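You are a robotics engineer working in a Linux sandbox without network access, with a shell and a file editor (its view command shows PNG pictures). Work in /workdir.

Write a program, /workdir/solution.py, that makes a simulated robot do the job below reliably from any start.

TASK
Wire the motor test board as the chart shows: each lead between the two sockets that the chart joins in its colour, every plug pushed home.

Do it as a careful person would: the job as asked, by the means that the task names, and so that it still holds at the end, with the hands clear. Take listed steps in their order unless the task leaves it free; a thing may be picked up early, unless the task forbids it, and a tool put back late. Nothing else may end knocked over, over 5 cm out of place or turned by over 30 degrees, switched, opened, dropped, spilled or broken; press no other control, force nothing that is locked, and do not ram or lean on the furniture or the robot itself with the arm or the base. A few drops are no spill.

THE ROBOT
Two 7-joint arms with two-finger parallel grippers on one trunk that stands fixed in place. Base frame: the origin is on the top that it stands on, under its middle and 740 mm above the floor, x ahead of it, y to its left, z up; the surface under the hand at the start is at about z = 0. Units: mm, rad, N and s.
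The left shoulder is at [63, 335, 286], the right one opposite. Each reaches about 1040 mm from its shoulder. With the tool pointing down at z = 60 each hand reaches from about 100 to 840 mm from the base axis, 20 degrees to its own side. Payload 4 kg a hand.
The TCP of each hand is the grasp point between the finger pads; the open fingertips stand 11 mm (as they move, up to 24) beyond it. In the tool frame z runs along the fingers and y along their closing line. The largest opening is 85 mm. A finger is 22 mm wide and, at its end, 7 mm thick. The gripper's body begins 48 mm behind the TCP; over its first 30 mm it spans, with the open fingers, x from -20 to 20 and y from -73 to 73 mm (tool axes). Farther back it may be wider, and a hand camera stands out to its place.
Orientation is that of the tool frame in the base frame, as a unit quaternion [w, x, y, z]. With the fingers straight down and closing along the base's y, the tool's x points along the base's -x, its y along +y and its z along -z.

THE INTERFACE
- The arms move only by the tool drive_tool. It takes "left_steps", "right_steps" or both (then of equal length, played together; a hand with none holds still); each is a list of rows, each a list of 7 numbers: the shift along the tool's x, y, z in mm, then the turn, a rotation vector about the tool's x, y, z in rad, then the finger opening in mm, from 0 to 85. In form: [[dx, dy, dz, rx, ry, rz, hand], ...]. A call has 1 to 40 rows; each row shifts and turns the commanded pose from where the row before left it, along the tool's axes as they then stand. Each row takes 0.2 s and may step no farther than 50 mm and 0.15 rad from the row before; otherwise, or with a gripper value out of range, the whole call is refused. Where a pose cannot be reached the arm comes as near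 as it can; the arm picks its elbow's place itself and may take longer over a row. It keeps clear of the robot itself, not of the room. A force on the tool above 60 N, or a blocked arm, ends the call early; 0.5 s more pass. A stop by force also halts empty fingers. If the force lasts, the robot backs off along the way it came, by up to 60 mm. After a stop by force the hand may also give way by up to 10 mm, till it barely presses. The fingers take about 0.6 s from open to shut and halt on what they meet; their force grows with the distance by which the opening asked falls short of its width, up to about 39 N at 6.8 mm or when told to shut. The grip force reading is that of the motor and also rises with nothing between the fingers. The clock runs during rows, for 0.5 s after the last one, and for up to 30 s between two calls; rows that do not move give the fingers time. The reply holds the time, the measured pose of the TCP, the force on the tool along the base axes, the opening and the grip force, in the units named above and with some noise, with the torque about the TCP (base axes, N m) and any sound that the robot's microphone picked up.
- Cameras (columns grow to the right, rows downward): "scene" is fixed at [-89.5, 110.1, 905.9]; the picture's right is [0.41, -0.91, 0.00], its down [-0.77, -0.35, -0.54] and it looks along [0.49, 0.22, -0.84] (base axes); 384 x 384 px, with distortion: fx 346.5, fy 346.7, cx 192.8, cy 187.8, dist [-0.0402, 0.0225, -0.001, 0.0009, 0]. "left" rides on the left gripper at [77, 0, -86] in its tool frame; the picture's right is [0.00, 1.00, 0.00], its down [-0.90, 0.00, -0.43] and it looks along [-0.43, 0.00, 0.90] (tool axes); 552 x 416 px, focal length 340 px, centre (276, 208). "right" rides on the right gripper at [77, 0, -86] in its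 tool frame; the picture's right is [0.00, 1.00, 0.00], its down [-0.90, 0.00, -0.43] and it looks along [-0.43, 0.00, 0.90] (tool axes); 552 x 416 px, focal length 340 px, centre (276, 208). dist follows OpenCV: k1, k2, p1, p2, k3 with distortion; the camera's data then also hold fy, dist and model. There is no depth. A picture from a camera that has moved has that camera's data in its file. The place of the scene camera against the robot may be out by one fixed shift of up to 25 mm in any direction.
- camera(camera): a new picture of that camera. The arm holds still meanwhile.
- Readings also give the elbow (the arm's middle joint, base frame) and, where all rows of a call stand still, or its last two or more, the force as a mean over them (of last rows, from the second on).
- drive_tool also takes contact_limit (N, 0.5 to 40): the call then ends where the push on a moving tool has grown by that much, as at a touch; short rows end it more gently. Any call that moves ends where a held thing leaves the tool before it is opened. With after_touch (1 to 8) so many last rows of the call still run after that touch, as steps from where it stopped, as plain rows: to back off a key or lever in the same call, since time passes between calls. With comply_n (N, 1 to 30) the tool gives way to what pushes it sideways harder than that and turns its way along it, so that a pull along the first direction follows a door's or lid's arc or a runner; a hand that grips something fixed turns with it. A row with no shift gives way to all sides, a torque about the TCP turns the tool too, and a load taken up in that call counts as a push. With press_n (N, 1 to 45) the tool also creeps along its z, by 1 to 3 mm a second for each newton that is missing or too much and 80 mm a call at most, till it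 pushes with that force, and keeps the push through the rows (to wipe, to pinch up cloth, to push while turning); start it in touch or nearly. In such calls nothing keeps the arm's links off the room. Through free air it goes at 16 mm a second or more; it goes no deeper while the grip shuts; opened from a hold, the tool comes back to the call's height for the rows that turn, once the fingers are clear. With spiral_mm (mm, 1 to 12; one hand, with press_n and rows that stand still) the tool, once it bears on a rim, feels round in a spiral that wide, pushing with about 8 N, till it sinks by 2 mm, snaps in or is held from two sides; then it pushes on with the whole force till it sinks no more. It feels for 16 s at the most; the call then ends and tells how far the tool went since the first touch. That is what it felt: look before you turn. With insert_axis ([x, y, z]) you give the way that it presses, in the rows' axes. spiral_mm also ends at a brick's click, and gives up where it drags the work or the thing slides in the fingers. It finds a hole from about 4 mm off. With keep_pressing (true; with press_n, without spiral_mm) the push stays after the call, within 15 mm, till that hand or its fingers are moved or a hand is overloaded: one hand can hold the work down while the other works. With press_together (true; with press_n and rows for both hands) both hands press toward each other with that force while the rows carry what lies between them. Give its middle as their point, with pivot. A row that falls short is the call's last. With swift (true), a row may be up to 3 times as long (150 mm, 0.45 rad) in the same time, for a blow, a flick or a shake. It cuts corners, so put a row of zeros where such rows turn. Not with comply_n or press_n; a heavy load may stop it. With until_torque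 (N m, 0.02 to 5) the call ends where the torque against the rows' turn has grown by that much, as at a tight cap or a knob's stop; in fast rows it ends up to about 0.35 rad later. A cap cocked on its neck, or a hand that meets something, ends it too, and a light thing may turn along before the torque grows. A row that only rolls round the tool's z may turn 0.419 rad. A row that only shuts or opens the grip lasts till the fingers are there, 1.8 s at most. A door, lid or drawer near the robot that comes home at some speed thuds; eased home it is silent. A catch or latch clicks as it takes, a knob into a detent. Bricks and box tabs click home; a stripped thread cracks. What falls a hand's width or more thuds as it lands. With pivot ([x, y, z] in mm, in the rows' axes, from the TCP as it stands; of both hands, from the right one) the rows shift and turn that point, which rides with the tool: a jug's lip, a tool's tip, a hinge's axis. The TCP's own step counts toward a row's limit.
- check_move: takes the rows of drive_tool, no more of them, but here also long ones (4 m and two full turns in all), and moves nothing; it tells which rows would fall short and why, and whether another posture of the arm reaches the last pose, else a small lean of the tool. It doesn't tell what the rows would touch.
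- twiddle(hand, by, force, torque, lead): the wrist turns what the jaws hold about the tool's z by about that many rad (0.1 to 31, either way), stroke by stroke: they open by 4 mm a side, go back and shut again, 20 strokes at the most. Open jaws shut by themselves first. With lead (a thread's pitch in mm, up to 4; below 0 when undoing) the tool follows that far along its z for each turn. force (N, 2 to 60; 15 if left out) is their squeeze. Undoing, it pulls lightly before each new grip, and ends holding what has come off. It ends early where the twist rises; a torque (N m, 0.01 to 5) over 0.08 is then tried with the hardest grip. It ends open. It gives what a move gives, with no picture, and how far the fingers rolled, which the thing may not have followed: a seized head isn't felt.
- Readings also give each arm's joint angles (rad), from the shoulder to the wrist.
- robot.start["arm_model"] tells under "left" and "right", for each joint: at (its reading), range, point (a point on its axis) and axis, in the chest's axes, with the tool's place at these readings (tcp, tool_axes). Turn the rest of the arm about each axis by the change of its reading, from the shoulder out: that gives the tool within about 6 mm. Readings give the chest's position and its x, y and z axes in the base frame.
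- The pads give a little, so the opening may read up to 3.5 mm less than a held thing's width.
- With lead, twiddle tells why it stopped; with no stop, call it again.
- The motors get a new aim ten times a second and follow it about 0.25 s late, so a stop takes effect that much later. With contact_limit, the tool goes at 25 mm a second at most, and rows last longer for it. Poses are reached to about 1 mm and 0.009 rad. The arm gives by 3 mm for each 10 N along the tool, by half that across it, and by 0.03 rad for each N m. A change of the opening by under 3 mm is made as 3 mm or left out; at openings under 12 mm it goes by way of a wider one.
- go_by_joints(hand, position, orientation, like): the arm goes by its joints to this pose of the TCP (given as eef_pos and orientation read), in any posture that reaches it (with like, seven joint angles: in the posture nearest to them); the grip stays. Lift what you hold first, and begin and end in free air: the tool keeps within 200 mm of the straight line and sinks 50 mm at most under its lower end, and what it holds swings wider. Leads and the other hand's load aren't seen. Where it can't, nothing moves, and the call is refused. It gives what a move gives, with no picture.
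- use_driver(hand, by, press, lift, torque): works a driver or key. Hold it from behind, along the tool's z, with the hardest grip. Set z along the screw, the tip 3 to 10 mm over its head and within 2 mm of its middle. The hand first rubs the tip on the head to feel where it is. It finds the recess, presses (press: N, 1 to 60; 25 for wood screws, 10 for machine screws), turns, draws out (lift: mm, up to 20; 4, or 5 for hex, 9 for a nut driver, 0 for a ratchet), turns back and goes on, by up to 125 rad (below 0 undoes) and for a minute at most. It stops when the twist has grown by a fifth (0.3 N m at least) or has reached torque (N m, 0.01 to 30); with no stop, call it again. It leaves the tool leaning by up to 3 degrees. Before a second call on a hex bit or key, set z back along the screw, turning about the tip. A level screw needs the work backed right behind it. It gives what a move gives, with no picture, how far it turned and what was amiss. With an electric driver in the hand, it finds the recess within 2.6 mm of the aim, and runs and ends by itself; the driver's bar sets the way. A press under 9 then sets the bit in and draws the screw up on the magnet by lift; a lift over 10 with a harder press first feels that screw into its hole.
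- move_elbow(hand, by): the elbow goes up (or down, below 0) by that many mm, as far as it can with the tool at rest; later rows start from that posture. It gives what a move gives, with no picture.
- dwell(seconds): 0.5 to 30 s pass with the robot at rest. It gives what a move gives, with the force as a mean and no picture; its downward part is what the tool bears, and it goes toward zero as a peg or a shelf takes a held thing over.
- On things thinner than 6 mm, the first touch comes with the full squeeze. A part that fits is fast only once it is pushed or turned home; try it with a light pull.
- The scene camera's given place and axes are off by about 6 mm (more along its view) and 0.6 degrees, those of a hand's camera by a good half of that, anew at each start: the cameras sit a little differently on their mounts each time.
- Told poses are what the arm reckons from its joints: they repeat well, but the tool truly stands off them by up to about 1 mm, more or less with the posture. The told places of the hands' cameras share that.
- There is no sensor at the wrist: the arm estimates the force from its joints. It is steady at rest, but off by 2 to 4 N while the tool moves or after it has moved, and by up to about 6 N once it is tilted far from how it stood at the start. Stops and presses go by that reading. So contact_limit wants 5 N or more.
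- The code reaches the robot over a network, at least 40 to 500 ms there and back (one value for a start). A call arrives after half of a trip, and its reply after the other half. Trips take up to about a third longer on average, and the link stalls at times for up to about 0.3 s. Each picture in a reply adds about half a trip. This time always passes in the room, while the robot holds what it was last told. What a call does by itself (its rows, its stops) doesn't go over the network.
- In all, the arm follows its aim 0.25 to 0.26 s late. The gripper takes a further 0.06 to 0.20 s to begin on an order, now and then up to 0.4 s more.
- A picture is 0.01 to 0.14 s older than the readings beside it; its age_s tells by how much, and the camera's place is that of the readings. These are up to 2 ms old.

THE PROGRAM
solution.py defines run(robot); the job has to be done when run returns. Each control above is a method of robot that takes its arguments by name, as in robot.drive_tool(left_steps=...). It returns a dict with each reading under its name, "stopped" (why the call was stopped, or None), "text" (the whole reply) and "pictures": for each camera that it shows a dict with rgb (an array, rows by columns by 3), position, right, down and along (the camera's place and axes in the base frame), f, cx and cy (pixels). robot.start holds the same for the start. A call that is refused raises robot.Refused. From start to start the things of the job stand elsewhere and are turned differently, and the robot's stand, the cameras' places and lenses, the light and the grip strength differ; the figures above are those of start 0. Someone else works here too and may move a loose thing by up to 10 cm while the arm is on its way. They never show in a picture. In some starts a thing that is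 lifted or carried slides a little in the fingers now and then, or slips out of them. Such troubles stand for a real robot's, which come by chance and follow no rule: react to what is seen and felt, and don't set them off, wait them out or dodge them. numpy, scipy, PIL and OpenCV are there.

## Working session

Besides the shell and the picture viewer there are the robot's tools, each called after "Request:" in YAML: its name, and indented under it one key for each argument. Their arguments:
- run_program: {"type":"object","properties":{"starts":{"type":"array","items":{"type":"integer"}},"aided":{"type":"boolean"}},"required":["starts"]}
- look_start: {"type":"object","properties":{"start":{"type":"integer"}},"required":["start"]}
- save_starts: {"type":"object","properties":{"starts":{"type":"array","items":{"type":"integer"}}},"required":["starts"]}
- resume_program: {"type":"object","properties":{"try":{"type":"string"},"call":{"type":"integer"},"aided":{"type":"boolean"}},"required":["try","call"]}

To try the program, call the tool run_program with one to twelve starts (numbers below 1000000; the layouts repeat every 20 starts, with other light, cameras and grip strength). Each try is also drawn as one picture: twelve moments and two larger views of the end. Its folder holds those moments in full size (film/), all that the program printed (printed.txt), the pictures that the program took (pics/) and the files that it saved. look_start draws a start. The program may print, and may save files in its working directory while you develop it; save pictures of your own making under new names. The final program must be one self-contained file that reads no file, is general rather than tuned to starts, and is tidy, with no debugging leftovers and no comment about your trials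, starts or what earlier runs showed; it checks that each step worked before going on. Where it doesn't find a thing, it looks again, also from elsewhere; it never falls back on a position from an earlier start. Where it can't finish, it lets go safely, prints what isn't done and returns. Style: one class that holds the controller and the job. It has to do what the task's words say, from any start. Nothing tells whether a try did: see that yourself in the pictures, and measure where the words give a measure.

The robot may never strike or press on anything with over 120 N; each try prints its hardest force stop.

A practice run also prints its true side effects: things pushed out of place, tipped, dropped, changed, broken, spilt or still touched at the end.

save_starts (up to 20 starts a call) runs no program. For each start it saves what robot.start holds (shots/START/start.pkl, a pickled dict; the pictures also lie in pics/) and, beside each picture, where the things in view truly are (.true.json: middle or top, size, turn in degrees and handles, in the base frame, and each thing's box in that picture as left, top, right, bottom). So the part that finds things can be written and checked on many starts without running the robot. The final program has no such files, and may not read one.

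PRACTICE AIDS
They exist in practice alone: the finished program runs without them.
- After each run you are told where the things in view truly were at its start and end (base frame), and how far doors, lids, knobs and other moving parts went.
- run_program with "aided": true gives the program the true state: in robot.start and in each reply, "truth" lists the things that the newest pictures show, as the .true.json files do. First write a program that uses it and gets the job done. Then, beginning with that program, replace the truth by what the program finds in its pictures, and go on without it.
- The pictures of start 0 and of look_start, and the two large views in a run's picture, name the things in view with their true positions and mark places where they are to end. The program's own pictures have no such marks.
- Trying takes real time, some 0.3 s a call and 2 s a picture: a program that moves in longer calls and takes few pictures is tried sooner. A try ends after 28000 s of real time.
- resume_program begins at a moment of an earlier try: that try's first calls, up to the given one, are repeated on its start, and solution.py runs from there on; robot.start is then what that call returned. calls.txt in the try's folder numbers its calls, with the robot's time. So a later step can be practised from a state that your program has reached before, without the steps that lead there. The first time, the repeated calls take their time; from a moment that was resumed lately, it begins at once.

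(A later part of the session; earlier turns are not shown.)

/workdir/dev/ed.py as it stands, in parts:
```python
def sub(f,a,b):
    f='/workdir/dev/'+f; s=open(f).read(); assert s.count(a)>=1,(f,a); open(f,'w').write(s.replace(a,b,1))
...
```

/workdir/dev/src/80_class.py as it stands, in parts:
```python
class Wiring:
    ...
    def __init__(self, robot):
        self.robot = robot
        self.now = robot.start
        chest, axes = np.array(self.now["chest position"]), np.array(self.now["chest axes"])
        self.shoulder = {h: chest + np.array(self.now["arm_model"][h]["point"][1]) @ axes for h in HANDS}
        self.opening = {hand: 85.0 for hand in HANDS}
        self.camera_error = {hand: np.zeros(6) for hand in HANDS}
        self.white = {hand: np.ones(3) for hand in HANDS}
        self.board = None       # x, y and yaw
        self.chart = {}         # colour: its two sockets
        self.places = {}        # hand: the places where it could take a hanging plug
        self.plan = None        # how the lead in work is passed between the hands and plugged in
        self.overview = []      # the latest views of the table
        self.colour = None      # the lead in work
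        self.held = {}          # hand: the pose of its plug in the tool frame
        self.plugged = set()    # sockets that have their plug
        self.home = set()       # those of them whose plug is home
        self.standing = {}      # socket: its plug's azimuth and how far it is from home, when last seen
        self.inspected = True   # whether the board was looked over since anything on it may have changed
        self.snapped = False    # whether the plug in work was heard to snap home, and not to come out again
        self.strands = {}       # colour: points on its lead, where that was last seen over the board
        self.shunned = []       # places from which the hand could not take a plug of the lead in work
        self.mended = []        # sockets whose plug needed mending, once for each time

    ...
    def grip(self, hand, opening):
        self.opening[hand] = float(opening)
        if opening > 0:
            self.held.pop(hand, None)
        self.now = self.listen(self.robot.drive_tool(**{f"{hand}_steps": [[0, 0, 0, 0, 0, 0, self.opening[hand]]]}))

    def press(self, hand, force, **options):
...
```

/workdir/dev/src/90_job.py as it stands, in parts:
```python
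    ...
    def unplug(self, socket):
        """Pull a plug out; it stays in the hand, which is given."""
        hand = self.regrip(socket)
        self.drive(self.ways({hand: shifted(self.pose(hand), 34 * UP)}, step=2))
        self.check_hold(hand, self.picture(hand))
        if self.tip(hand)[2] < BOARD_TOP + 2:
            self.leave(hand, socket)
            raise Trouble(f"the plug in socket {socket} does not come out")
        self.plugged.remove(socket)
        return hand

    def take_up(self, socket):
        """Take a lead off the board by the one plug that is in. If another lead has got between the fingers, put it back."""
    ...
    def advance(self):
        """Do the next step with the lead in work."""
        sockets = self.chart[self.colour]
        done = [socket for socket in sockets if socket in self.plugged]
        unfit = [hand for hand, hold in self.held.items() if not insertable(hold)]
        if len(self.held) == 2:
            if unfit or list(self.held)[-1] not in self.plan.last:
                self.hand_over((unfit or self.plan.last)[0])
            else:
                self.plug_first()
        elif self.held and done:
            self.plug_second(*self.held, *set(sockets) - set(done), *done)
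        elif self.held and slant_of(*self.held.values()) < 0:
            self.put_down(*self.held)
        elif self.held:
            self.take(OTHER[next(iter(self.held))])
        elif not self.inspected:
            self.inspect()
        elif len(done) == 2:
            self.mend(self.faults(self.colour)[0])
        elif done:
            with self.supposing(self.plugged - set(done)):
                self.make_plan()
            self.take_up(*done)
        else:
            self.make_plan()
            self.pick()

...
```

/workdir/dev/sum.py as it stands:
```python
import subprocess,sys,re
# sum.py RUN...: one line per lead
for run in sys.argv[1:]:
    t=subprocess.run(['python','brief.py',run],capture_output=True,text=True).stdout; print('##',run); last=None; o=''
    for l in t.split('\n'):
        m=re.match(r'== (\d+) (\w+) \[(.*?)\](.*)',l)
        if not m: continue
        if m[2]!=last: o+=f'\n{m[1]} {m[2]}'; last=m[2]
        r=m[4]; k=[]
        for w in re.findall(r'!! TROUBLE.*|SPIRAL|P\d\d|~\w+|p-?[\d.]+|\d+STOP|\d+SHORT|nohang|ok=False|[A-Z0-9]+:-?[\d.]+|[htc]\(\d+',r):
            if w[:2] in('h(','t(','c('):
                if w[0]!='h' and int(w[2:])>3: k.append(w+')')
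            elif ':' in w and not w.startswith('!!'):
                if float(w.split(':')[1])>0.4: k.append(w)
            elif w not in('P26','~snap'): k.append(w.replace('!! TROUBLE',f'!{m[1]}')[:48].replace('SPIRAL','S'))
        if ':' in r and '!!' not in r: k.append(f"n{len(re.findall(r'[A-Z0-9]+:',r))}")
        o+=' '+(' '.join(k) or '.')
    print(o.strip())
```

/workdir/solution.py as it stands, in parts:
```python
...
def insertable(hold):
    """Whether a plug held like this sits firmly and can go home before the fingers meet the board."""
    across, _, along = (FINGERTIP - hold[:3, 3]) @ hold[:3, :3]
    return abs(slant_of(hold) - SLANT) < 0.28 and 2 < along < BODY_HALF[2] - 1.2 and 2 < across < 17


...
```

```bash
cd /workdir/dev; cat > /tmp/e1.py <<'EOF'
from ed import sub
sub('src/80_class.py', """        self.plugged = set()    # sockets that have their plug
""", """        self.pulled = set()     # hands that have pulled their plug out of a socket, which may have turned it in the fingers
        self.plugged = set()    # sockets that have their plug
""")
sub('src/80_class.py', """            self.held.pop(hand, None)
""", """            self.held.pop(hand, None)
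            self.pulled.discard(hand)
""")
sub('src/90_job.py', """        self.plugged.remove(socket)
        return hand
""", """        self.plugged.remove(socket)
        self.pulled.add(hand)
        return hand
""")
sub('src/90_job.py', """if not insertable(hold)]""", """if hand in self.pulled or not insertable(hold)]""")
EOF
PYTHONPATH=. python /tmp/e1.py && ./build.sh dev 99 14 && python -c "import ast;ast.parse(open('/workdir/solution.py').read())" && wc -l ../solution.py; cat hook.py; cat build.sh
```

```text
2086 ../solution.py
2086 ../solution.py


# ---- dev hook (not part of the final program)
import pickle, time, traceback, sys
np.set_printoptions(precision=1, suppress=True, linewidth=170)
LEADS, TROUBLES, RESUME = @LEADS@, @TROUBLES@, @RESUME@
LOG = open('log.txt', 'w')
def log(*a): print(*a, file=LOG, flush=True)
def stack(n, skip=2):
    f = sys._getframe(skip); who = []
    while f and len(who) < n:
        if f.f_code.co_name not in ('drive', 'follow', 'move', 'call', '<genexpr>', 'advance', 'wire', 'work', 'run', 'wrapped'): who.append(f.f_code.co_name)
        f = f.f_back
    return who
class Spy:
    def __init__(s, robot): s.r = robot; s.start = robot.start; s.Refused = robot.Refused; s.n = RESUME or 0; s.t0 = time.time(); s.states = {}
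    def __getattr__(s, name):
        def call(**kw):
            s.n += 1
            who = stack(2)
            try: rep = getattr(s.r, name)(**kw)
            except s.Refused as e:
                print('REFUSED', name, str(e)[:100]); log(f'{s.n} REFUSED {name} {e}'); raise
            if name == 'camera':
                if 'heard' in rep.get('text', ''): log(f"{s.n} CAMERA heard", rep['text'][:200])
                return rep
            opts = ' '.join(f"{k[0] if k.endswith('steps') else k}={len(v) if k.endswith('steps') else v}" for k, v in kw.items() if k not in ('like', 'orientation', 'position', 'insert_axis'))
            line = f"{s.n} t={rep.get('t'):.0f} {name if name != 'drive_tool' else ''} {'<'.join(who)} {opts}"
            for h in HANDS:
                if h + '_steps' in kw or kw.get('hand') == h:
                    line += f" | {np.array(rep[h+'_eef_pos'])} F{np.array(rep[h+'_force'])} w{rep[h+'_gripper_width']}"
            for h in HANDS:
                if JOB.board is not None:
                    w, x, y, z = rep[h + '_orientation']; P = posed(Rotation.from_quat([x, y, z, w]).as_matrix(), np.array(rep[h + '_eef_pos'], float))
                    e = np.array(rep[h + '_elbow']); d = length(e - posture(JOB.shoulder[h], P).elbow); g = 410 - to_board(JOB.board, e)[0]
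                    if d > 170 or g < 140: line += f' ELB{h[0]}{d:.0f}/{g:.0f}'
            if rep.get('stopped'): line += ' STOP ' + str(rep['stopped'])[:100]
            extra = [l for l in rep.get('text', '').split('\n') if not l.startswith(('left_', 'right_', 't:', 'chest', 'truth', 'stopped', 'right joints allow', 'left joints allow', 'stops so far', 'hardest press')) and l.strip()]
            if extra: line += ' TXT ' + ' / '.join(extra)[:260]
            log(line)
            return rep
        return call
_fit = fit_plug
def fit_plug(views, colour, plug, leeway, expected=None):
    r = _fit(views, colour, plug, leeway, expected)
    who = stack(1)[0]
    if who not in ('lying_plugs', 'standing_plug', 'hanging_plug', 'best_fit'):
        JOB.note(who, r[0], r[1])
    return r
_hang = hanging_plug
def hanging_plug(views, colour, centre, least):
    r = _hang(views, colour, centre, least)
    if r is None: log('   no hanging plug')
    else: JOB.note(f'hang {r[:3,3]-centre}', r, 0)
    return r
_height = standing_plug
def standing_plug(views, colour, socket, *az):
    r = _height(views, colour, socket, *az)
    if az: JOB.note(f'proud {r[1]:.1f}', posed(frame(-UP, heading(r[0])), socket + UP * (14 + r[1])), 0, colour)
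    return r
_shift = board_shift
def board_shift(view, board):
    r = _shift(view, board); log('   board shift', r); return r
class Done(Exception): pass
class Dev(Wiring):
    k = 0; leads = 0; troubles = 0
    def note(s, what, P, support, colour=None):
        line = f"   {what} sup{support:.2f} at {P[:3,3]} pin {P[:3,2]*57.3}"
        ts = [t for t in s.now.get('truth') or [] if t['name'] == (colour or s.colour) + ' plug']
        if ts:
            c = P[:3, 3] + 3 * P[:3, 2]; t = min(ts, key=lambda t: length(c - t['centre']))
            line += f" ERR {c - t['centre']} tilt {np.degrees(np.arccos(-P[2,2])):.0f}/{t.get('tilt')}"
        elif what.startswith('proud'): line += ' ERR [0] tilt -'
        log(line)
    def check_hold(s, hand, view):
        super().check_hold(hand, view); h = s.held[hand]
        log(f"   hold {hand} {h[:3,3]} slant {np.degrees(slant_of(h)):.1f} ok={insertable(h)}")
    def inspect(s):
        super().inspect(); log('   inspect', ' '.join(f'{k}:{v[1]:.1f}' for k, v in s.standing.items() if k in s.plugged), {c[0]: len(p) for c, p in s.strands.items()})
    def closer_views(s, socket):
        log('   closer', socket, 'home' if socket in s.home else 'proud' if socket in s.plugged else 'empty', s.standing.get(socket)); return super().closer_views(socket)
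    def clear_shift(s, *a):
        r = super().clear_shift(*a)
        if stack(1)[0] == 'plug_first': log('   column', r)
        return r
    def picture(s, hand):
        v = super().picture(hand); s.k += 1
        d = dict(vars(v)); d['maps'] = {}; d['rgb'] = v.rgb.astype(np.uint8)
        d.update(board=s.board, pose={h: s.pose(h) for h in HANDS}, truth=s.now.get('truth'), t=s.now['t'], call=s.robot.n, width=s.now[hand + '_gripper_width'], colour=s.colour, held=dict(s.held), plugged=set(s.plugged), plan=s.plan, strands=s.strands)
        who = [w for w in stack(4) if w not in ('look', 'see_plug')][0]
        v.name = f'v{s.robot.n:04d}_{who}_{hand[0]}'
        pickle.dump(d, open(v.name + '.pkl', 'wb')); log(f'{s.robot.n} pic {v.name}')
        return v
    def advance(s):
        s.robot.states[s.robot.n] = pickle.dumps({k: v for k, v in vars(s).items() if k not in ('robot', 'now', 'overview')})
        s.robot.states['now', s.robot.n] = {k: v for k, v in s.now.items() if k != 'pictures'}
        pickle.dump(s.robot.states, open('states.pkl', 'wb'))
        log(f'== {s.robot.n} advance {s.colour} held={list(s.held)} plugged={sorted(s.plugged)}')
        try: super().advance()
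        except Trouble as e:
            log('!! TROUBLE', e); s.troubles += 1
            if s.troubles > TROUBLES: print(s.robot.n, e); raise Done
            raise
        except (ValueError, cv2.error):
            log('!! TROUBLE BUG', traceback.format_exc()); raise
    def wire(s, colour):
        super().wire(colour); s.leads += 1
        if s.leads >= LEADS: raise Done
    def find_board(s):
        if not RESUME: super().find_board(); log('board', s.board * [1, 1, 57.3], s.camera_error, s.white)
    def read_chart(s):
        if not RESUME: super().read_chart()
def run(robot):
    global JOB
    spy = Spy(robot)
    if RESUME:
        import base64
        job = Dev.__new__(Dev); job.robot = spy; job.now = robot.start; job.overview = []
        vars(job).update(pickle.loads(base64.b64decode(@STATE@))); vars(job).setdefault('strands', {'old': vars(job).pop('cables', None)}); job.leads = job.troubles = 0; job.snapped = False; vars(job).setdefault('home', set(job.plugged))
    else: job = Dev(spy)
    JOB = job
    try:
        if RESUME: job.wire(job.colour)
        job.work()
    except Done: pass
    except Exception: print(traceback.format_exc()[-600:])
    print('end t', job.now['t'], 'wall', round(time.time() - spy.t0), 'calls', spy.n, 'plugged', len(job.plugged))
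    pickle.dump({k: v for k, v in vars(job).items() if k not in ('robot', 'now', 'overview')}, open('state.pkl', 'wb'))
#!/bin/sh
# build.sh [dev LEADS TROUBLES [RUNDIR CALL]]: solution.py from src/, with the dev hook if asked
cd /workdir/dev; cat src/*.py > ../solution.py
[ "$1" = dev ] && python - "$@" >> ../solution.py <<'P'
import sys,pickle,base64
a=sys.argv[2:]+[None]*4
st=repr(base64.b64encode(pickle.load(open('/workdir/runs/'+a[2]+'/states.pkl','rb'))[int(a[3])])) if a[2] else 'None'
print(open('hook.py').read().replace('@LEADS@',a[0] or '99').replace('@TROUBLES@',a[1] or '99').replace('@RESUME@',a[3] or 'None').replace('@STATE@',st))
P
python -m py_compile ../solution.py && wc -l ../solution.py
```

Request:
run_program:
  starts: [77,78,1008,1036,1047,1018,1015,89,80,1056,1057,1003]
  aided: true

```text
start 77: the program ran to its end; ended at 1279 s after 608 calls; force stops 0; side effects: none; picture: runs/035_start77/film.png
truly, at the start (base frame, mm): blue lead middle [247.0, 52.0, 3.0]; blue plug middle [129.0, 34.0, 6.0], turned 99.0 degrees; blue plug middle [364.0, 71.0, 6.0], turned 99.0 degrees; brown lead middle [460.0, 170.0, 3.0]; brown plug middle [341.0, 168.0, 6.0], turned 91.0 degrees; brown plug middle [579.0, 173.0, 6.0], turned 91.0 degrees; white lead middle [406.0, -291.0, 6.0]; white plug middle [297.0, -335.0, 6.0], turned 119.0 degrees; white plug middle [523.0, -270.0, 6.0], turned 95.0 degrees; yellow lead middle [377.0, 106.0, 3.0]; yellow plug middle [259.0, 119.0, 6.0], turned 84.0 degrees; yellow plug middle [496.0, 95.0, 6.0], turned 84.0 degrees; red lead middle [301.0, -285.0, 3.0]; red plug middle [185.0, -260.0, 6.0], turned 79.0 degrees; red plug middle [418.0, -309.0, 6.0], turned 79.0 degrees; green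 lead middle [358.0, 215.0, 3.0]
truly, at the end (base frame, mm): blue lead middle [326.0, -15.0, 99.0]; blue plug middle [302.0, 5.0, 41.0], turned -39.0 degrees; blue plug middle [372.0, 0.0, 41.0], turned 122.0 degrees; brown lead middle [224.0, -28.0, 66.0]; brown plug middle [247.0, -48.0, 41.0], turned 2.0 degrees; brown plug middle [247.0, 5.0, 41.0], turned 148.0 degrees; white lead middle [338.0, -85.0, 104.0]; white plug middle [372.0, -40.0, 41.0], turned -23.0 degrees; white plug middle [302.0, -118.0, 41.0], turned 19.0 degrees; yellow lead middle [341.0, -97.0, 82.0]; yellow plug middle [372.0, -80.0, 41.0], turned 31.0 degrees; yellow plug middle [302.0, -83.0, 41.0], turned 149.0 degrees; red lead middle [324.0, -91.0, 98.0]; red plug middle [372.0, -120.0, 41.0], turned 91.0 degrees; red plug middle [302.0, -48.0, 41.0], turned 171.0 degrees; green lead middle [330.0, -183.0, 107.0]
end t 1278.5 wall 1962 calls 608 plugged 14

start 78: the program ran to its end; ended at 1311 s after 594 calls; force stops 0; side effects: none; picture: runs/035_start78/film.png
truly, at the start (base frame, mm): blue lead middle [377.0, 80.0, 3.0]; blue plug middle [258.0, 77.0, 6.0], turned 92.0 degrees; blue plug middle [496.0, 85.0, 6.0], turned 92.0 degrees; brown lead middle [328.0, 213.0, 5.0]; brown plug middle [214.0, 247.0, 6.0], turned 80.0 degrees; brown plug middle [437.0, 166.0, 6.0], turned 64.0 degrees; white lead middle [242.0, -247.0, 3.0]; white plug middle [125.0, -226.0, 6.0], turned 77.0 degrees; white plug middle [360.0, -258.0, 6.0], turned 86.0 degrees; yellow lead middle [299.0, 119.0, 3.0]; yellow plug middle [180.0, 123.0, 6.0], turned 88.0 degrees; yellow plug middle [418.0, 116.0, 6.0], turned 88.0 degrees; red lead middle [328.0, -291.0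, 3.0]; red plug middle [212.0, -262.0, 6.0], turned 76.0 degrees; red plug middle [443.0, -319.0, 6.0], turned 76.0 degrees; green lead middle [367.0, 205.0, 3.0]
truly, at the end (base frame, mm): blue lead middle [332.0, -25.0, 82.0]; blue plug middle [372.0, 0.0, 41.0], turned 9.0 degrees; blue plug middle [302.0, 5.0, 41.0], turned 138.0 degrees; brown lead middle [244.0, -33.0, 106.0]; brown plug middle [247.0, -48.0, 41.0], turned -21.0 degrees; brown plug middle [247.0, 5.0, 41.0], turned 171.0 degrees; white lead middle [336.0, -81.0, 104.0]; white plug middle [302.0, -118.0, 41.0], turned -161.0 degrees; white plug middle [372.0, -40.0, 41.0], turned 168.0 degrees; yellow lead middle [333.0, -120.0, 76.0]; yellow plug middle [302.0, -83.0, 41.0], turned -28.0 degrees; yellow plug middle [372.0, -80.0, 41.0], turned -158.0 degrees; red lead middle [324.0, -92.0, 97.0]; red plug middle [372.0, -120.0, 41.0], turned 100.0 degrees; red plug middle [302.0, -48.0, 41.0], turned -177.0 degrees; green lead middle [328.0, -185.0, 106.0]
end t 1310.8 wall 2010 calls 594 plugged 14

start 1008: the program ran to its end; ended at 1200 s after 649 calls; force stops 0; side effects: none; picture: runs/035_start1008/film.png
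truly, at the start (base frame, mm): blue lead middle [538.0, 415.0, 3.0]; blue plug middle [470.0, 513.0, 6.0], turned 35.0 degrees; blue plug middle [607.0, 318.0, 6.0], turned 35.0 degrees; brown lead middle [690.0, 397.0, 3.0]; brown plug middle [604.0, 479.0, 6.0], turned 47.0 degrees; brown plug middle [777.0, 316.0, 6.0], turned 47.0 degrees; white lead middle [261.0, 185.0, 3.0]; white plug middle [167.0, 259.0, 6.0], turned 52.0 degrees; white plug middle [354.0, 112.0, 6.0], turned 52.0 degrees; yellow lead middle [670.0, 329.0, 3.0]; yellow plug middle [582.0, 408.0, 6.0], turned 48.0 degrees; yellow plug middle [760.0, 250.0, 6.0], turned 48.0 degrees; red lead middle [225.0, 131.0, 3.0]; red plug middle [134.0, 208.0, 6.0], turned 50.0 degrees; red plug middle [317.0, 55.0, 6.0], turned 50.0 degrees; green lead middle [707.0, 453.0, 3.0]
truly, at the end (base frame, mm): blue lead middle [509.0, 308.0, 89.0]; blue plug middle [546.0, 303.0, 41.0], turned -38.0 degrees; blue plug middle [500.0, 356.0, 41.0], turned 36.0 degrees; brown lead middle [437.0, 375.0, 109.0]; brown plug middle [461.0, 395.0, 41.0], turned -9.0 degrees; brown plug middle [424.0, 357.0, 41.0], turned 20.0 degrees; white lead middle [466.0, 260.0, 101.0]; white plug middle [518.0, 274.0, 41.0], turned -52.0 degrees; white plug middle [413.0, 269.0, 41.0], turned 10.0 degrees; yellow lead middle [452.0, 251.0, 78.0]; yellow plug middle [489.0, 246.0, 41.0], turned -10.0 degrees; yellow plug middle [438.0, 293.0, 41.0], turned -1.0 degrees; red lead middle [485.0, 258.0, 88.0]; red plug middle [463.0, 318.0, 41.0], turned -27.0 degrees; red plug middle [461.0, 218.0, 41.0], turned -91.0 degrees; green lead middle [390.0, 202.0, 108.0]
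Trouble: the purple plug has shifted in the fingers
end t 1200.2 wall 1940 calls 649 plugged 14

start 1036: the program ran to its end; ended at 1240 s after 601 calls; force stops 0; side effects: none; picture: runs/035_start1036/film.png
truly, at the start (base frame, mm): blue lead middle [231.0, 124.0, 3.0]; blue plug middle [112.0, 125.0, 6.0], turned 90.0 degrees; blue plug middle [350.0, 124.0, 6.0], turned 90.0 degrees; brown lead middle [367.0, 199.0, 3.0]; brown plug middle [248.0, 196.0, 6.0], turned 91.0 degrees; brown plug middle [486.0, 202.0, 6.0], turned 91.0 degrees; white lead middle [380.0, -197.0, 3.0]; white plug middle [261.0, -189.0, 6.0], turned 86.0 degrees; white plug middle [499.0, -205.0, 6.0], turned 86.0 degrees; yellow lead middle [253.0, 163.0, 3.0]; yellow plug middle [134.0, 165.0, 6.0], turned 89.0 degrees; yellow plug middle [372.0, 162.0, 6.0], turned 89.0 degrees; red lead middle [421.0, -264.0, 3.0]; red plug middle [303.0, -246.0, 6.0], turned 81.0 degrees; red plug middle [539.0, -282.0, 6.0], turned 81.0 degrees; green lead middle [234.0, 218.0, 3.0]
truly, at the end (base frame, mm): blue lead middle [276.0, 36.0, 96.0]; blue plug middle [252.0, 55.0, 41.0], turned -39.0 degrees; blue plug middle [322.0, 50.0, 41.0], turned 110.0 degrees; brown lead middle [194.0, 22.0, 107.0]; brown plug middle [197.0, 2.0, 41.0], turned 137.0 degrees; white lead middle [279.0, -36.0, 101.0]; white plug middle [252.0, -68.0, 41.0], turned -160.0 degrees; white plug middle [322.0, 10.0, 41.0], turned 157.0 degrees; yellow lead middle [273.0, -44.0, 96.0]; yellow plug middle [252.0, -33.0, 41.0], turned -40.0 degrees; yellow plug middle [322.0, -30.0, 41.0], turned -152.0 degrees; red lead middle [276.0, -43.0, 100.0]; red plug middle [252.0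, 2.0, 41.0], turned -38.0 degrees; red plug middle [322.0, -70.0, 41.0], turned -108.0 degrees; green lead middle [279.0, -135.0, 106.0]; green plug middle [252.0, -120.0, 41.0], turned -90.0 degrees
Trouble: a plug has slipped from the fingers
end t 1239.6 wall 1865 calls 601 plugged 14

start 1047: the program ran to its end; ended at 1171 s after 579 calls; force stops 0; side effects: none; picture: runs/035_start1047/film.png
truly, at the start (base frame, mm): blue lead middle [241.0, 151.0, 3.0]; blue plug middle [126.0, 122.0, 6.0], turned 106.0 degrees; blue plug middle [358.0, 174.0, 6.0], turned 100.0 degrees; brown lead middle [451.0, 239.0, 3.0]; brown plug middle [333.0, 254.0, 6.0], turned 83.0 degrees; brown plug middle [569.0, 224.0, 6.0], turned 83.0 degrees; white lead middle [458.0, -171.0, 3.0]; white plug middle [344.0, -138.0, 6.0], turned 82.0 degrees; white plug middle [569.0, -212.0, 6.0], turned 73.0 degrees; yellow lead middle [300.0, 243.0, 3.0]; yellow plug middle [182.0, 263.0, 6.0], turned 81.0 degrees; yellow plug middle [418.0, 226.0, 6.0], turned 81.0 degrees; red lead middle [427.0, -163.0, 5.0]; red plug middle [321.0, -216.0, 6.0], turned 116.0 degrees; red plug middle [533.0, -109.0, 6.0], turned 116.0 degrees; green lead middle [439.0, 321.0, 3.0]
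truly, at the end (base frame, mm): blue lead middle [328.0, 96.0, 106.0]; blue plug middle [302.0, 105.0, 41.0], turned -40.0 degrees; blue plug middle [372.0, 100.0, 41.0], turned 72.0 degrees; brown lead middle [254.0, 95.0, 102.0]; brown plug middle [247.0, 105.0, 41.0], turned -178.0 degrees; brown plug middle [247.0, 52.0, 41.0], turned -20.0 degrees; white lead middle [333.0, 21.0, 105.0]; white plug middle [302.0, -18.0, 41.0], turned -160.0 degrees; white plug middle [372.0, 60.0, 41.0], turned 170.0 degrees; yellow lead middle [321.0, -16.0, 74.0]; yellow plug middle [372.0, 20.0, 41.0], turned 19.0 degrees; yellow plug middle [302.0, 17.0, 41.0], turned 149.0 degrees; red lead middle [335.0, 12.0, 104.0]; red plug middle [302.0, 52.0, 41.0], turned -29.0 degrees; red plug middle [372.0, -20.0, 41.0], turned -88.0 degrees; green lead middle [351.0, -65.0, 89.0]
end t 1171.0 wall 1800 calls 579 plugged 14

start 1018: the program ran to its end; ended at 1178 s after 598 calls; force stops 0; side effects: none; picture: runs/035_start1018/film.png
truly, at the start (base frame, mm): blue lead middle [377.0, 80.0, 3.0]; blue plug middle [258.0, 77.0, 6.0], turned 92.0 degrees; blue plug middle [496.0, 84.0, 6.0], turned 92.0 degrees; brown lead middle [328.0, 213.0, 5.0]; brown plug middle [215.0, 247.0, 6.0], turned 80.0 degrees; brown plug middle [437.0, 166.0, 6.0], turned 64.0 degrees; white lead middle [242.0, -247.0, 3.0]; white plug middle [125.0, -226.0, 6.0], turned 77.0 degrees; white plug middle [360.0, -258.0, 6.0], turned 86.0 degrees; yellow lead middle [299.0, 119.0, 3.0]; yellow plug middle [180.0, 123.0, 6.0], turned 88.0 degrees; yellow plug middle [418.0, 116.0, 6.0], turned 88.0 degrees; red lead middle [327.0, -291.0, 3.0]; red plug middle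 [212.0, -262.0, 6.0], turned 76.0 degrees; red plug middle [443.0, -319.0, 6.0], turned 76.0 degrees; green lead middle [367.0, 205.0, 3.0]
truly, at the end (base frame, mm): blue lead middle [321.0, -18.0, 82.0]; blue plug middle [372.0, 0.0, 41.0], turned -60.0 degrees; blue plug middle [302.0, 5.0, 41.0], turned 139.0 degrees; brown lead middle [246.0, -34.0, 106.0]; brown plug middle [247.0, -48.0, 41.0], turned -20.0 degrees; brown plug middle [247.0, 5.0, 41.0], turned 168.0 degrees; white lead middle [341.0, -88.0, 103.0]; white plug middle [372.0, -40.0, 41.0], turned -13.0 degrees; white plug middle [302.0, -118.0, 41.0], turned 19.0 degrees; yellow lead middle [317.0, -97.0, 79.0]; yellow plug middle [302.0, -83.0, 41.0], turned -31.0 degrees; yellow plug middle [372.0, -80.0, 41.0], turned -163.0 degrees; red lead middle [325.0, -93.0, 100.0]; red plug middle [302.0, -48.0, 41.0], turned 180.0 degrees; green lead middle [330.0, -185.0, 107.0]; green plug middle [372.0, -200.0, 41.0], turned -151.0 degrees
end t 1178.3 wall 1868 calls 598 plugged 14

start 1015: the program ran to its end; ended at 1185 s after 591 calls; force stops 0; side effects: none; picture: runs/035_start1015/film.png
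truly, at the start (base frame, mm): blue lead middle [434.0, 284.0, 3.0]; blue plug middle [342.0, 359.0, 6.0], turned 51.0 degrees; blue plug middle [527.0, 210.0, 6.0], turned 51.0 degrees; brown lead middle [507.0, 352.0, 3.0]; brown plug middle [424.0, 437.0, 6.0], turned 45.0 degrees; brown plug middle [591.0, 268.0, 6.0], turned 45.0 degrees; white lead middle [230.0, 64.0, 17.0]; white plug middle [148.0, 146.0, 6.0], turned 37.0 degrees; white plug middle [332.0, 9.0, 36.0], turned 69.0 degrees; yellow lead middle [526.0, 268.0, 3.0]; yellow plug middle [434.0, 344.0, 6.0], turned 51.0 degrees; yellow plug middle [618.0, 194.0, 6.0], turned 51.0 degrees; red lead middle [254.0, -28.0, 3.0]; red plug middle [161.0, 47.0, 6.0], turned 51.0 degrees; red plug middle [348.0, -100.0, 6.0], turned 52.0 degrees; green lead middle [583.0, 347.0, 3.0]
truly, at the end (base frame, mm): blue lead middle [424.0, 235.0, 103.0]; blue plug middle [440.0, 196.0, 41.0], turned -150.0 degrees; blue plug middle [394.0, 249.0, 41.0], turned 170.0 degrees; brown lead middle [325.0, 295.0, 81.0]; brown plug middle [355.0, 289.0, 41.0], turned -118.0 degrees; brown plug middle [318.0, 251.0, 41.0], turned 157.0 degrees; white lead middle [360.0, 153.0, 102.0]; white plug middle [412.0, 168.0, 41.0], turned -52.0 degrees; white plug middle [307.0, 163.0, 41.0], turned 30.0 degrees; yellow lead middle [359.0, 144.0, 67.0]; yellow plug middle [332.0, 187.0, 41.0], turned -111.0 degrees; yellow plug middle [383.0, 140.0, 41.0], turned 160.0 degrees; red lead middle [340.0, 159.0, 87.0]; red plug middle [355.0, 111.0, 41.0], turned 100.0 degrees; red plug middle [357.0, 212.0, 41.0], turned 132.0 degrees; green lead middle [284.0, 101.0, 105.0]
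end t 1185.2 wall 1849 calls 591 plugged 14

start 89: the program ran to its end; ended at 1206 s after 605 calls; force stops 0; side effects: none; picture: runs/035_start89/film.png
truly, at the start (base frame, mm): blue lead middle [568.0, 360.0, 3.0]; blue plug middle [494.0, 453.0, 6.0], turned 39.0 degrees; blue plug middle [643.0, 267.0, 6.0], turned 39.0 degrees; brown lead middle [615.0, 441.0, 3.0]; brown plug middle [532.0, 526.0, 6.0], turned 44.0 degrees; brown plug middle [698.0, 356.0, 6.0], turned 44.0 degrees; white lead middle [254.0, 188.0, 3.0]; white plug middle [359.0, 131.0, 6.0], turned 61.0 degrees; yellow lead middle [590.0, 394.0, 3.0]; yellow plug middle [510.0, 482.0, 6.0], turned 43.0 degrees; yellow plug middle [672.0, 308.0, 6.0], turned 43.0 degrees; red lead middle [356.0, 64.0, 3.0]; red plug middle [275.0, 151.0, 6.0], turned 43.0 degrees; red plug middle [438.0, -22.0, 6.0], turned 43.0 degrees; green lead middle [763.0, 378.0, 3.0]; green plug middle [698.0, 478.0, 6.0], turned 33.0 degrees
truly, at the end (base frame, mm): blue lead middle [508.0, 310.0, 93.0]; blue plug middle [546.0, 303.0, 41.0], turned -29.0 degrees; blue plug middle [500.0, 355.0, 41.0], turned -21.0 degrees; brown lead middle [440.0, 374.0, 109.0]; brown plug middle [424.0, 357.0, 41.0], turned -172.0 degrees; brown plug middle [461.0, 395.0, 41.0], turned 162.0 degrees; white lead middle [471.0, 259.0, 98.0]; white plug middle [413.0, 269.0, 41.0], turned -171.0 degrees; white plug middle [518.0, 274.0, 41.0], turned 130.0 degrees; yellow lead middle [457.0, 251.0, 78.0]; yellow plug middle [438.0, 293.0, 41.0], turned 180.0 degrees; yellow plug middle [489.0, 246.0, 41.0], turned 159.0 degrees; red lead middle [471.0, 264.0, 103.0]; red plug middle [462.0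, 318.0, 42.0], turned -27.0 degrees; red plug middle [461.0, 217.0, 41.0], turned -89.0 degrees; green lead middle [390.0, 201.0, 108.0]
Trouble: the brown plug has not found socket IN
end t 1205.8 wall 1871 calls 605 plugged 14

start 80: the program ran to its end; ended at 1573 s after 807 calls; force stops 0; side effects: none; picture: runs/035_start80/film.png
truly, at the start (base frame, mm): blue lead middle [548.0, 418.0, 3.0]; blue plug middle [474.0, 512.0, 6.0], turned 39.0 degrees; blue plug middle [624.0, 327.0, 6.0], turned 41.0 degrees; brown lead middle [714.0, 374.0, 3.0]; brown plug middle [610.0, 433.0, 6.0], turned 61.0 degrees; brown plug middle [818.0, 316.0, 6.0], turned 61.0 degrees; white lead middle [358.0, 128.0, 3.0]; white plug middle [268.0, 205.0, 6.0], turned 50.0 degrees; white plug middle [449.0, 51.0, 6.0], turned 50.0 degrees; yellow lead middle [618.0, 318.0, 3.0]; yellow plug middle [563.0, 423.0, 6.0], turned 29.0 degrees; yellow plug middle [677.0, 215.0, 6.0], turned 30.0 degrees; red lead middle [369.0, 11.0, 3.0]; red plug middle [301.0, 109.0, 6.0], turned 35.0 degrees; red plug middle [438.0, -86.0, 6.0], turned 35.0 degrees; green lead middle [641.0, 504.0, 3.0]
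truly, at the end (base frame, mm): blue lead middle [522.0, 337.0, 99.0]; blue plug middle [546.0, 303.0, 41.0], turned -39.0 degrees; blue plug middle [500.0, 356.0, 41.0], turned 71.0 degrees; brown lead middle [448.0, 378.0, 109.0]; brown plug middle [461.0, 395.0, 41.0], turned -29.0 degrees; brown plug middle [424.0, 357.0, 41.0], turned -58.0 degrees; white lead middle [467.0, 262.0, 103.0]; white plug middle [518.0, 274.0, 41.0], turned -51.0 degrees; white plug middle [413.0, 268.0, 41.0], turned 11.0 degrees; yellow lead middle [468.0, 261.0, 72.0]; yellow plug middle [438.0, 293.0, 41.0], turned 89.0 degrees; yellow plug middle [489.0, 246.0, 41.0], turned -21.0 degrees; red lead middle [470.0, 262.0, 102.0]; red plug middle [461.0, 218.0, 41.0], turned 91.0 degrees; red plug middle [462.0, 318.0, 41.0], turned 151.0 degrees; green lead middle [390.0, 201.0, 108.0]
Trouble: the yellow plug has not found socket MED
Trouble: no way to bring the yellow plug to MED
Trouble: the yellow plug has not found socket MED
Trouble: the yellow plug has not found socket MED
Trouble: the yellow plug has not found socket MED
Trouble: a plug has slipped from the fingers
end t 1573.2 wall 2417 calls 807 plugged 14

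start 1056: the program ran to its end; ended at 1224 s after 601 calls; force stops 0; side effects: none; picture: runs/035_start1056/film.png
truly, at the start (base frame, mm): blue lead middle [231.0, 124.0, 3.0]; blue plug middle [112.0, 125.0, 6.0], turned 90.0 degrees; blue plug middle [350.0, 124.0, 6.0], turned 90.0 degrees; brown lead middle [367.0, 199.0, 3.0]; brown plug middle [248.0, 196.0, 6.0], turned 91.0 degrees; brown plug middle [486.0, 202.0, 6.0], turned 91.0 degrees; white lead middle [380.0, -197.0, 3.0]; white plug middle [261.0, -189.0, 6.0], turned 86.0 degrees; white plug middle [498.0, -205.0, 6.0], turned 86.0 degrees; yellow lead middle [253.0, 163.0, 3.0]; yellow plug middle [134.0, 165.0, 6.0], turned 89.0 degrees; yellow plug middle [372.0, 162.0, 6.0], turned 89.0 degrees; red lead middle [421.0, -265.0, 3.0]; red plug middle [303.0, -246.0, 6.0], turned 81.0 degrees; red plug middle [538.0, -282.0, 6.0], turned 81.0 degrees; green lead middle [234.0, 218.0, 3.0]
truly, at the end (base frame, mm): blue lead middle [274.0, 32.0, 82.0]; blue plug middle [252.0, 55.0, 41.0], turned -40.0 degrees; blue plug middle [322.0, 50.0, 41.0], turned 123.0 degrees; brown lead middle [183.0, 28.0, 103.0]; brown plug middle [197.0, 55.0, 41.0], turned 3.0 degrees; brown plug middle [197.0, 2.0, 41.0], turned 146.0 degrees; white lead middle [283.0, -33.0, 104.0]; white plug middle [252.0, -68.0, 41.0], turned -130.0 degrees; white plug middle [322.0, 10.0, 42.0], turned 160.0 degrees; yellow lead middle [269.0, -41.0, 96.0]; yellow plug middle [252.0, -33.0, 41.0], turned -41.0 degrees; yellow plug middle [322.0, -30.0, 41.0], turned -162.0 degrees; red lead middle [278.0, -40.0, 101.0]; red plug middle [252.0, 2.0, 41.0], turned -28.0 degrees; red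 plug middle [322.0, -70.0, 41.0], turned -107.0 degrees; green lead middle [282.0, -158.0, 91.0]
end t 1223.7 wall 1901 calls 601 plugged 14

start 1057: the program ran to its end; ended at 1184 s after 595 calls; force stops 0; side effects: none; picture: runs/035_start1057/film.png
truly, at the start (base frame, mm): blue lead middle [247.0, 52.0, 3.0]; blue plug middle [129.0, 34.0, 6.0], turned 99.0 degrees; blue plug middle [364.0, 71.0, 6.0], turned 99.0 degrees; brown lead middle [460.0, 170.0, 3.0]; brown plug middle [341.0, 168.0, 6.0], turned 91.0 degrees; brown plug middle [579.0, 173.0, 6.0], turned 91.0 degrees; white lead middle [406.0, -291.0, 6.0]; white plug middle [297.0, -335.0, 6.0], turned 119.0 degrees; white plug middle [523.0, -270.0, 6.0], turned 95.0 degrees; yellow lead middle [377.0, 106.0, 3.0]; yellow plug middle [259.0, 119.0, 6.0], turned 84.0 degrees; yellow plug middle [496.0, 95.0, 6.0], turned 84.0 degrees; red lead middle [301.0, -285.0, 3.0]; red plug middle [185.0, -260.0, 6.0], turned 79.0 degrees; red plug middle [418.0, -309.0, 6.0], turned 79.0 degrees; green lead middle [358.0, 215.0, 3.0]
truly, at the end (base frame, mm): blue lead middle [325.0, -21.0, 87.0]; blue plug middle [302.0, 5.0, 41.0], turned -42.0 degrees; blue plug middle [372.0, 0.0, 42.0], turned -177.0 degrees; brown lead middle [245.0, -34.0, 106.0]; brown plug middle [247.0, -48.0, 43.0], turned -24.0 degrees; brown plug middle [247.0, 6.0, 41.0], turned 173.0 degrees; white lead middle [340.0, -86.0, 104.0]; white plug middle [372.0, -40.0, 41.0], turned -12.0 degrees; white plug middle [302.0, -118.0, 41.0], turned 19.0 degrees; yellow lead middle [340.0, -96.0, 83.0]; yellow plug middle [372.0, -80.0, 41.0], turned 30.0 degrees; yellow plug middle [302.0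, -83.0, 41.0], turned 149.0 degrees; red lead middle [330.0, -88.0, 103.0]; red plug middle [372.0, -120.0, 41.0], turned 91.0 degrees; red plug middle [302.0, -48.0, 41.0], turned -178.0 degrees; green lead middle [329.0, -184.0, 106.0]
Trouble: the white plug cannot be reached
end t 1183.6 wall 1868 calls 595 plugged 14

start 1003: the program ran to its end; ended at 1336 s after 600 calls; force stops 0; side effects: none; picture: runs/035_start1003/film.png
truly, at the start (base frame, mm): blue lead middle [364.0, 127.0, 3.0]; blue plug middle [245.0, 132.0, 6.0], turned 88.0 degrees; blue plug middle [483.0, 123.0, 6.0], turned 88.0 degrees; brown lead middle [328.0, 202.0, 3.0]; brown plug middle [209.0, 203.0, 6.0], turned 90.0 degrees; brown plug middle [447.0, 203.0, 6.0], turned 90.0 degrees; white lead middle [374.0, -197.0, 3.0]; white plug middle [265.0, -244.0, 6.0], turned 113.0 degrees; white plug middle [482.0, -148.0, 6.0], turned 117.0 degrees; yellow lead middle [400.0, 184.0, 3.0]; yellow plug middle [281.0, 173.0, 6.0], turned 96.0 degrees; yellow plug middle [518.0, 197.0, 6.0], turned 96.0 degrees; red lead middle [250.0, -228.0, 7.0]; red plug middle [133.0, -221.0, 6.0], turned 95.0 degrees; red plug middle [360.0, -270.0, 7.0], turned 59.0 degrees; green lead middle [406.0, 260.0, 3.0]
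truly, at the end (base frame, mm): blue lead middle [276.0, 41.0, 101.0]; blue plug middle [322.0, 50.0, 41.0], turned -70.0 degrees; blue plug middle [252.0, 55.0, 41.0], turned 139.0 degrees; brown lead middle [187.0, 19.0, 105.0]; brown plug middle [197.0, 56.0, 41.0], turned -11.0 degrees; brown plug middle [197.0, 2.0, 41.0], turned 130.0 degrees; white lead middle [279.0, -26.0, 103.0]; white plug middle [252.0, -68.0, 41.0], turned -131.0 degrees; white plug middle [322.0, 10.0, 41.0], turned 160.0 degrees; yellow lead middle [286.0, -53.0, 64.0]; yellow plug middle [322.0, -30.0, 41.0], turned 30.0 degrees; yellow plug middle [252.0, -33.0, 41.0], turned 140.0 degrees; red lead middle [273.0, -46.0, 89.0]; red plug middle [252.0, 2.0, 41.0], turned -31.0 degrees; red plug middle [322.0, -70.0, 41.0], turned -93.0 degrees; green lead middle [279.0, -134.0, 107.0]
end t 1335.4 wall 1995 calls 600 plugged 14
```

```bash
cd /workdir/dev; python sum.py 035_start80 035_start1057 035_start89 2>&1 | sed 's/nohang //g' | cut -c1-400
```

```text
## 035_start80
26 yellow . . . . p-0.2 S p12.2 !92 the yellow plug has not found socket MED c(4) !103 no way to bring the yellow plug to MED n1 ~pop . . . p-0.2 S p11.5 !168 the yellow plug has not found socket MED p11.5 !179 the yellow plug has not found socket MED p11.5 !188 the yellow plug has not found socket MED n1 ~pop . . . p-0.2 p0.0 n2
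280 red . . . . . . p0.2 p-0.2 n4
385 white . . . . p0.0 p0.5 LOW:0.5 n6
465 purple . . . . p-0.5 S p0.2 LOW:0.5 n8
541 green . . . . S p0.5 p-0.2 LOW:0.5 A:0.5 n10
617 blue . . 641STOP !640 a plug has slipped from the fingers c(5) . . p-0.5 p0.0 LOW:0.5 A:0.5 n12
716 brown . . . . p0.0 S p-0.2 LOW:0.5 A:0.5 n14
## 035_start1057
25 yellow . . . . p0.2 S p0.2 n2
112 red . . . . p-0.5 S p0.0 n4
188 white !188 the white plug cannot be reached . . . . p0.0 S p0.2 n6
278 purple . . . . p-0.2 S p0.0 n8
354 green . . . . S p0.0 S p-0.2 n10
434 blue . . . . p-0.2 p3.8 p0.2 n12
515 brown . . . . S p1.0 S p0.2 IN:1.0 n14
## 035_start89
25 yellow . . . . p-0.2 S p0.2 n2
113 red . . . . . . S p0.2 S p0.2 n4
209 white . . . . p0.2 p0.2 n6
283 purple . . . . p0.2 p-0.2 n8
357 green . . . . p0.8 S p-1.0 A:0.8 n10
439 blue . . . c(4) p0.0 p-0.2 A:0.8 n12
510 brown . . . . p13.8 !557 the brown plug has not found socket IN p13.0 p-1.0 ~closerINhome A:0.8 n14
```

```bash
cd /workdir/dev; cat f.sh; W=260 ./f.sh 035_start80 70 104 | grep -v "travel\|pic v" | head -70
```

```text
#!/bin/sh
# f.sh RUN FROM TO [extra grep -v pattern]
awk -v a=$2 -v b=$3 '{n=$1; if($1=="==")n=$2; if(n+0>0)c=n+0; if(c>=a&&c<=b)print}' /workdir/runs/$1/log.txt | grep -v " pic \|board shift\|travel<watch\|no hanging\|best_fit${4:+\|$4}" | sed 's/; the commanded pose.*//; s/ (the readings are.*//' | cut -c1-${W:-190}
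   hang [2.6 8.6 0. ] sup0.00 at [392.5  41.9 210. ] pin [ -1.   -8.4 -56.7] ERR [-0.6 -1.5  0.1] tilt 9/8
   hang [ 2.7  8.8 -0.5] sup0.00 at [392.6  42.2 209.5] pin [ -0.8  -8.4 -56.7] ERR [-0.5 -1.3 -0.5] tilt 8/8
74 t=148  close_in<take l=3 | [400.7  75.5 247.3] F[-0.3 -0.4 -2.1] w85.1
   close_in sup0.57 at [392.7  42.2 209.6] pin [ -1.   -8.3 -56.7] ERR [-0.4 -1.3 -0.3] tilt 8/8
76 t=150  close_in<take l=3 | [396.7  56.5 224.2] F[ 2.7 -1.7 -2.9] w84.8
   close_in sup0.69 at [392.9  42.7 209.9] pin [ -0.9  -8.  -56.7] ERR [-0.1 -0.7 -0.1] tilt 8/8
78 t=151  grip<take l=1 | [396.8  56.3 224. ] F[ 2.6 -1.5 -2.9] w12.1
   check_hold sup0.46 at [393.3  40.5 209.1] pin [ -0.2  -7.8 -56.8] ERR [-0.7 -2.9 -0.9] tilt 8/8
   hold left [-2.7  0.3 21.9] slant 32.7 ok=True
80 t=153  take<attempt l=5 r=5 | [408.  101.3 320.9] F[ 0.2 -0.7 -1.9] w12.1 | [373.  -34.8 319.7] F[-1.4  0.5  0.6] w12.1
== 80 advance yellow held=['right', 'left'] plugged=[]
   column [0. 0. 0.]
81 t=156  carry<plug_first l=12 r=12 | [487.6 378.7 281.1] F[ 0.3 -2.4 -1.5] w12.1 | [437.3 281.3 186.6] F[-1.1  0.3 -1.4] w12.1
   check_hold sup0.46 at [484.  372.  261.3] pin [  8.9  15.5 -54.4] ERR [-0.6 -1.2 -1.6] tilt 18/18
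   hold left [-2.3  0.4 21.1] slant 33.0 ok=True
   check_hold sup0.53 at [437.7 294.7 169.5] pin [ -0.5  -1.  -57.3] ERR [ 0.7  1.6 -0.5] tilt 1/2
   hold right [-2.4 -0.4 21.6] slant 32.7 ok=True
84 t=159  plug_first<attempt r=8 l=8 | [487.6 377.6 165.8] F[-1.7 -0.2  1. ] w12.1 | [437.6 278.8  81.8] F[-0.9  0.4  1.1] w12.1
85 t=160  hover<set_in r=1 | [436.7 279.1  79.2] F[-0.7 -0.1  0.3] w12.1
   check_hold sup0.57 at [437.9 292.8  63. ] pin [  0.1  -0.2 -57.3] ERR [ 0.9  1.8 -0. ] tilt 0/1
   hold right [-2.8 -0.9 21.1] slant 32.9 ok=True
87 t=161  hover<set_in r=1 | [437.3 280.4  80.7] F[-0.3 -0.7 -0.2] w12.1
88 t=162  set_in<insert r=6 contact_limit=6 | [437.4 281.1  71.2] F[0.5 3.8 2.3] w12.1
89 t=164  press<push_home r=6 press_n=26 | [437.4 281.1  59.8] F[-4.6 -6.8 22.6] w12.1 TXT heard: snap
90 t=166  grip<leave r=1 | [437.4 280.9  59.6] F[ 0.5 -0.2  0.1] w18.7
   proud -0.2 sup0.00 at [438.  292.8  43.8] pin [ -0.   -0.  -57.3] ERR [-0.  -0.2 -0.2] tilt 0/0
92 t=173  slip_out<withdraw r=17 contact_limit=15 | [434.9 198.  167.9] F[0.6 1.9 0. ] w18.7
== 92 advance yellow held=['left'] plugged=['2']
   check_hold sup0.52 at [483.8 370.3 146.1] pin [  9.2  15.3 -54.5] ERR [-0.7 -1.9 -1.7] tilt 18/18
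   hold left [-2.7  0.3 21.7] slant 33.1 ok=True
95 t=182  plug_second<attempt l=23 | [494.4 269.4  82.1] F[ 0.2 -0.3 -1.9] w12.1
96 t=183  hover<set_in l=2 | [494.3 257.7  80. ] F[0.8 1.5 0. ] w12.1
   check_hold sup0.47 at [489.8 245.4  61.9] pin [ -0.    0.5 -57.3] ERR [-1.2 -2.6 -1.1] tilt 1/3
   hold left [-1.1  0.1 22.3] slant 33.4 ok=True
98 t=184  hover<set_in l=1 | [493.1 258.2  80.5] F[ 0.5 -1.3 -1.8] w12.1
99 t=186  set_in<insert l=6 contact_limit=6 | [493.5 258.7  74.7] F[ 0.7 -1.7  0.2] w12.1 STOP stopped in row 6 (left hand): the force on the tool changed by as much as was asked; the commanded p
100 t=200  press<set_in l=6 press_n=15 spiral_mm=6 | [493.6 255.2  72.6] F[ 0.1  0.1 -0.6] w12.1 STOP stopped in row 6 (left hand): it sank and bears again, or is held from two sides
101 t=202  press<push_home l=6 press_n=26 | [494.  255.9  72.4] F[-5.8  1.7 25.8] w12.1
   proud 12.2 sup0.00 at [489.4 245.2  56.2] pin [ -0.   -0.  -57.3] ERR [-0.6  0.2  0.2] tilt 0/1
!! TROUBLE the yellow plug has not found socket MED
103 t=204  regroup<attempt l=3 | [493.7 254.4  89.7] F[-0.7 -1.4 -2.5] w12.1
== 103 advance yellow held=['left'] plugged=['2']
   check_hold sup0.44 at [488.9 240.5  71.3] pin [ -0.9  -0.1 -57.3] ERR [-1.2 -3.5 -1.7] tilt 1/2
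   hold left [-1.8  0.2 23.5] slant 33.9 ok=True
```

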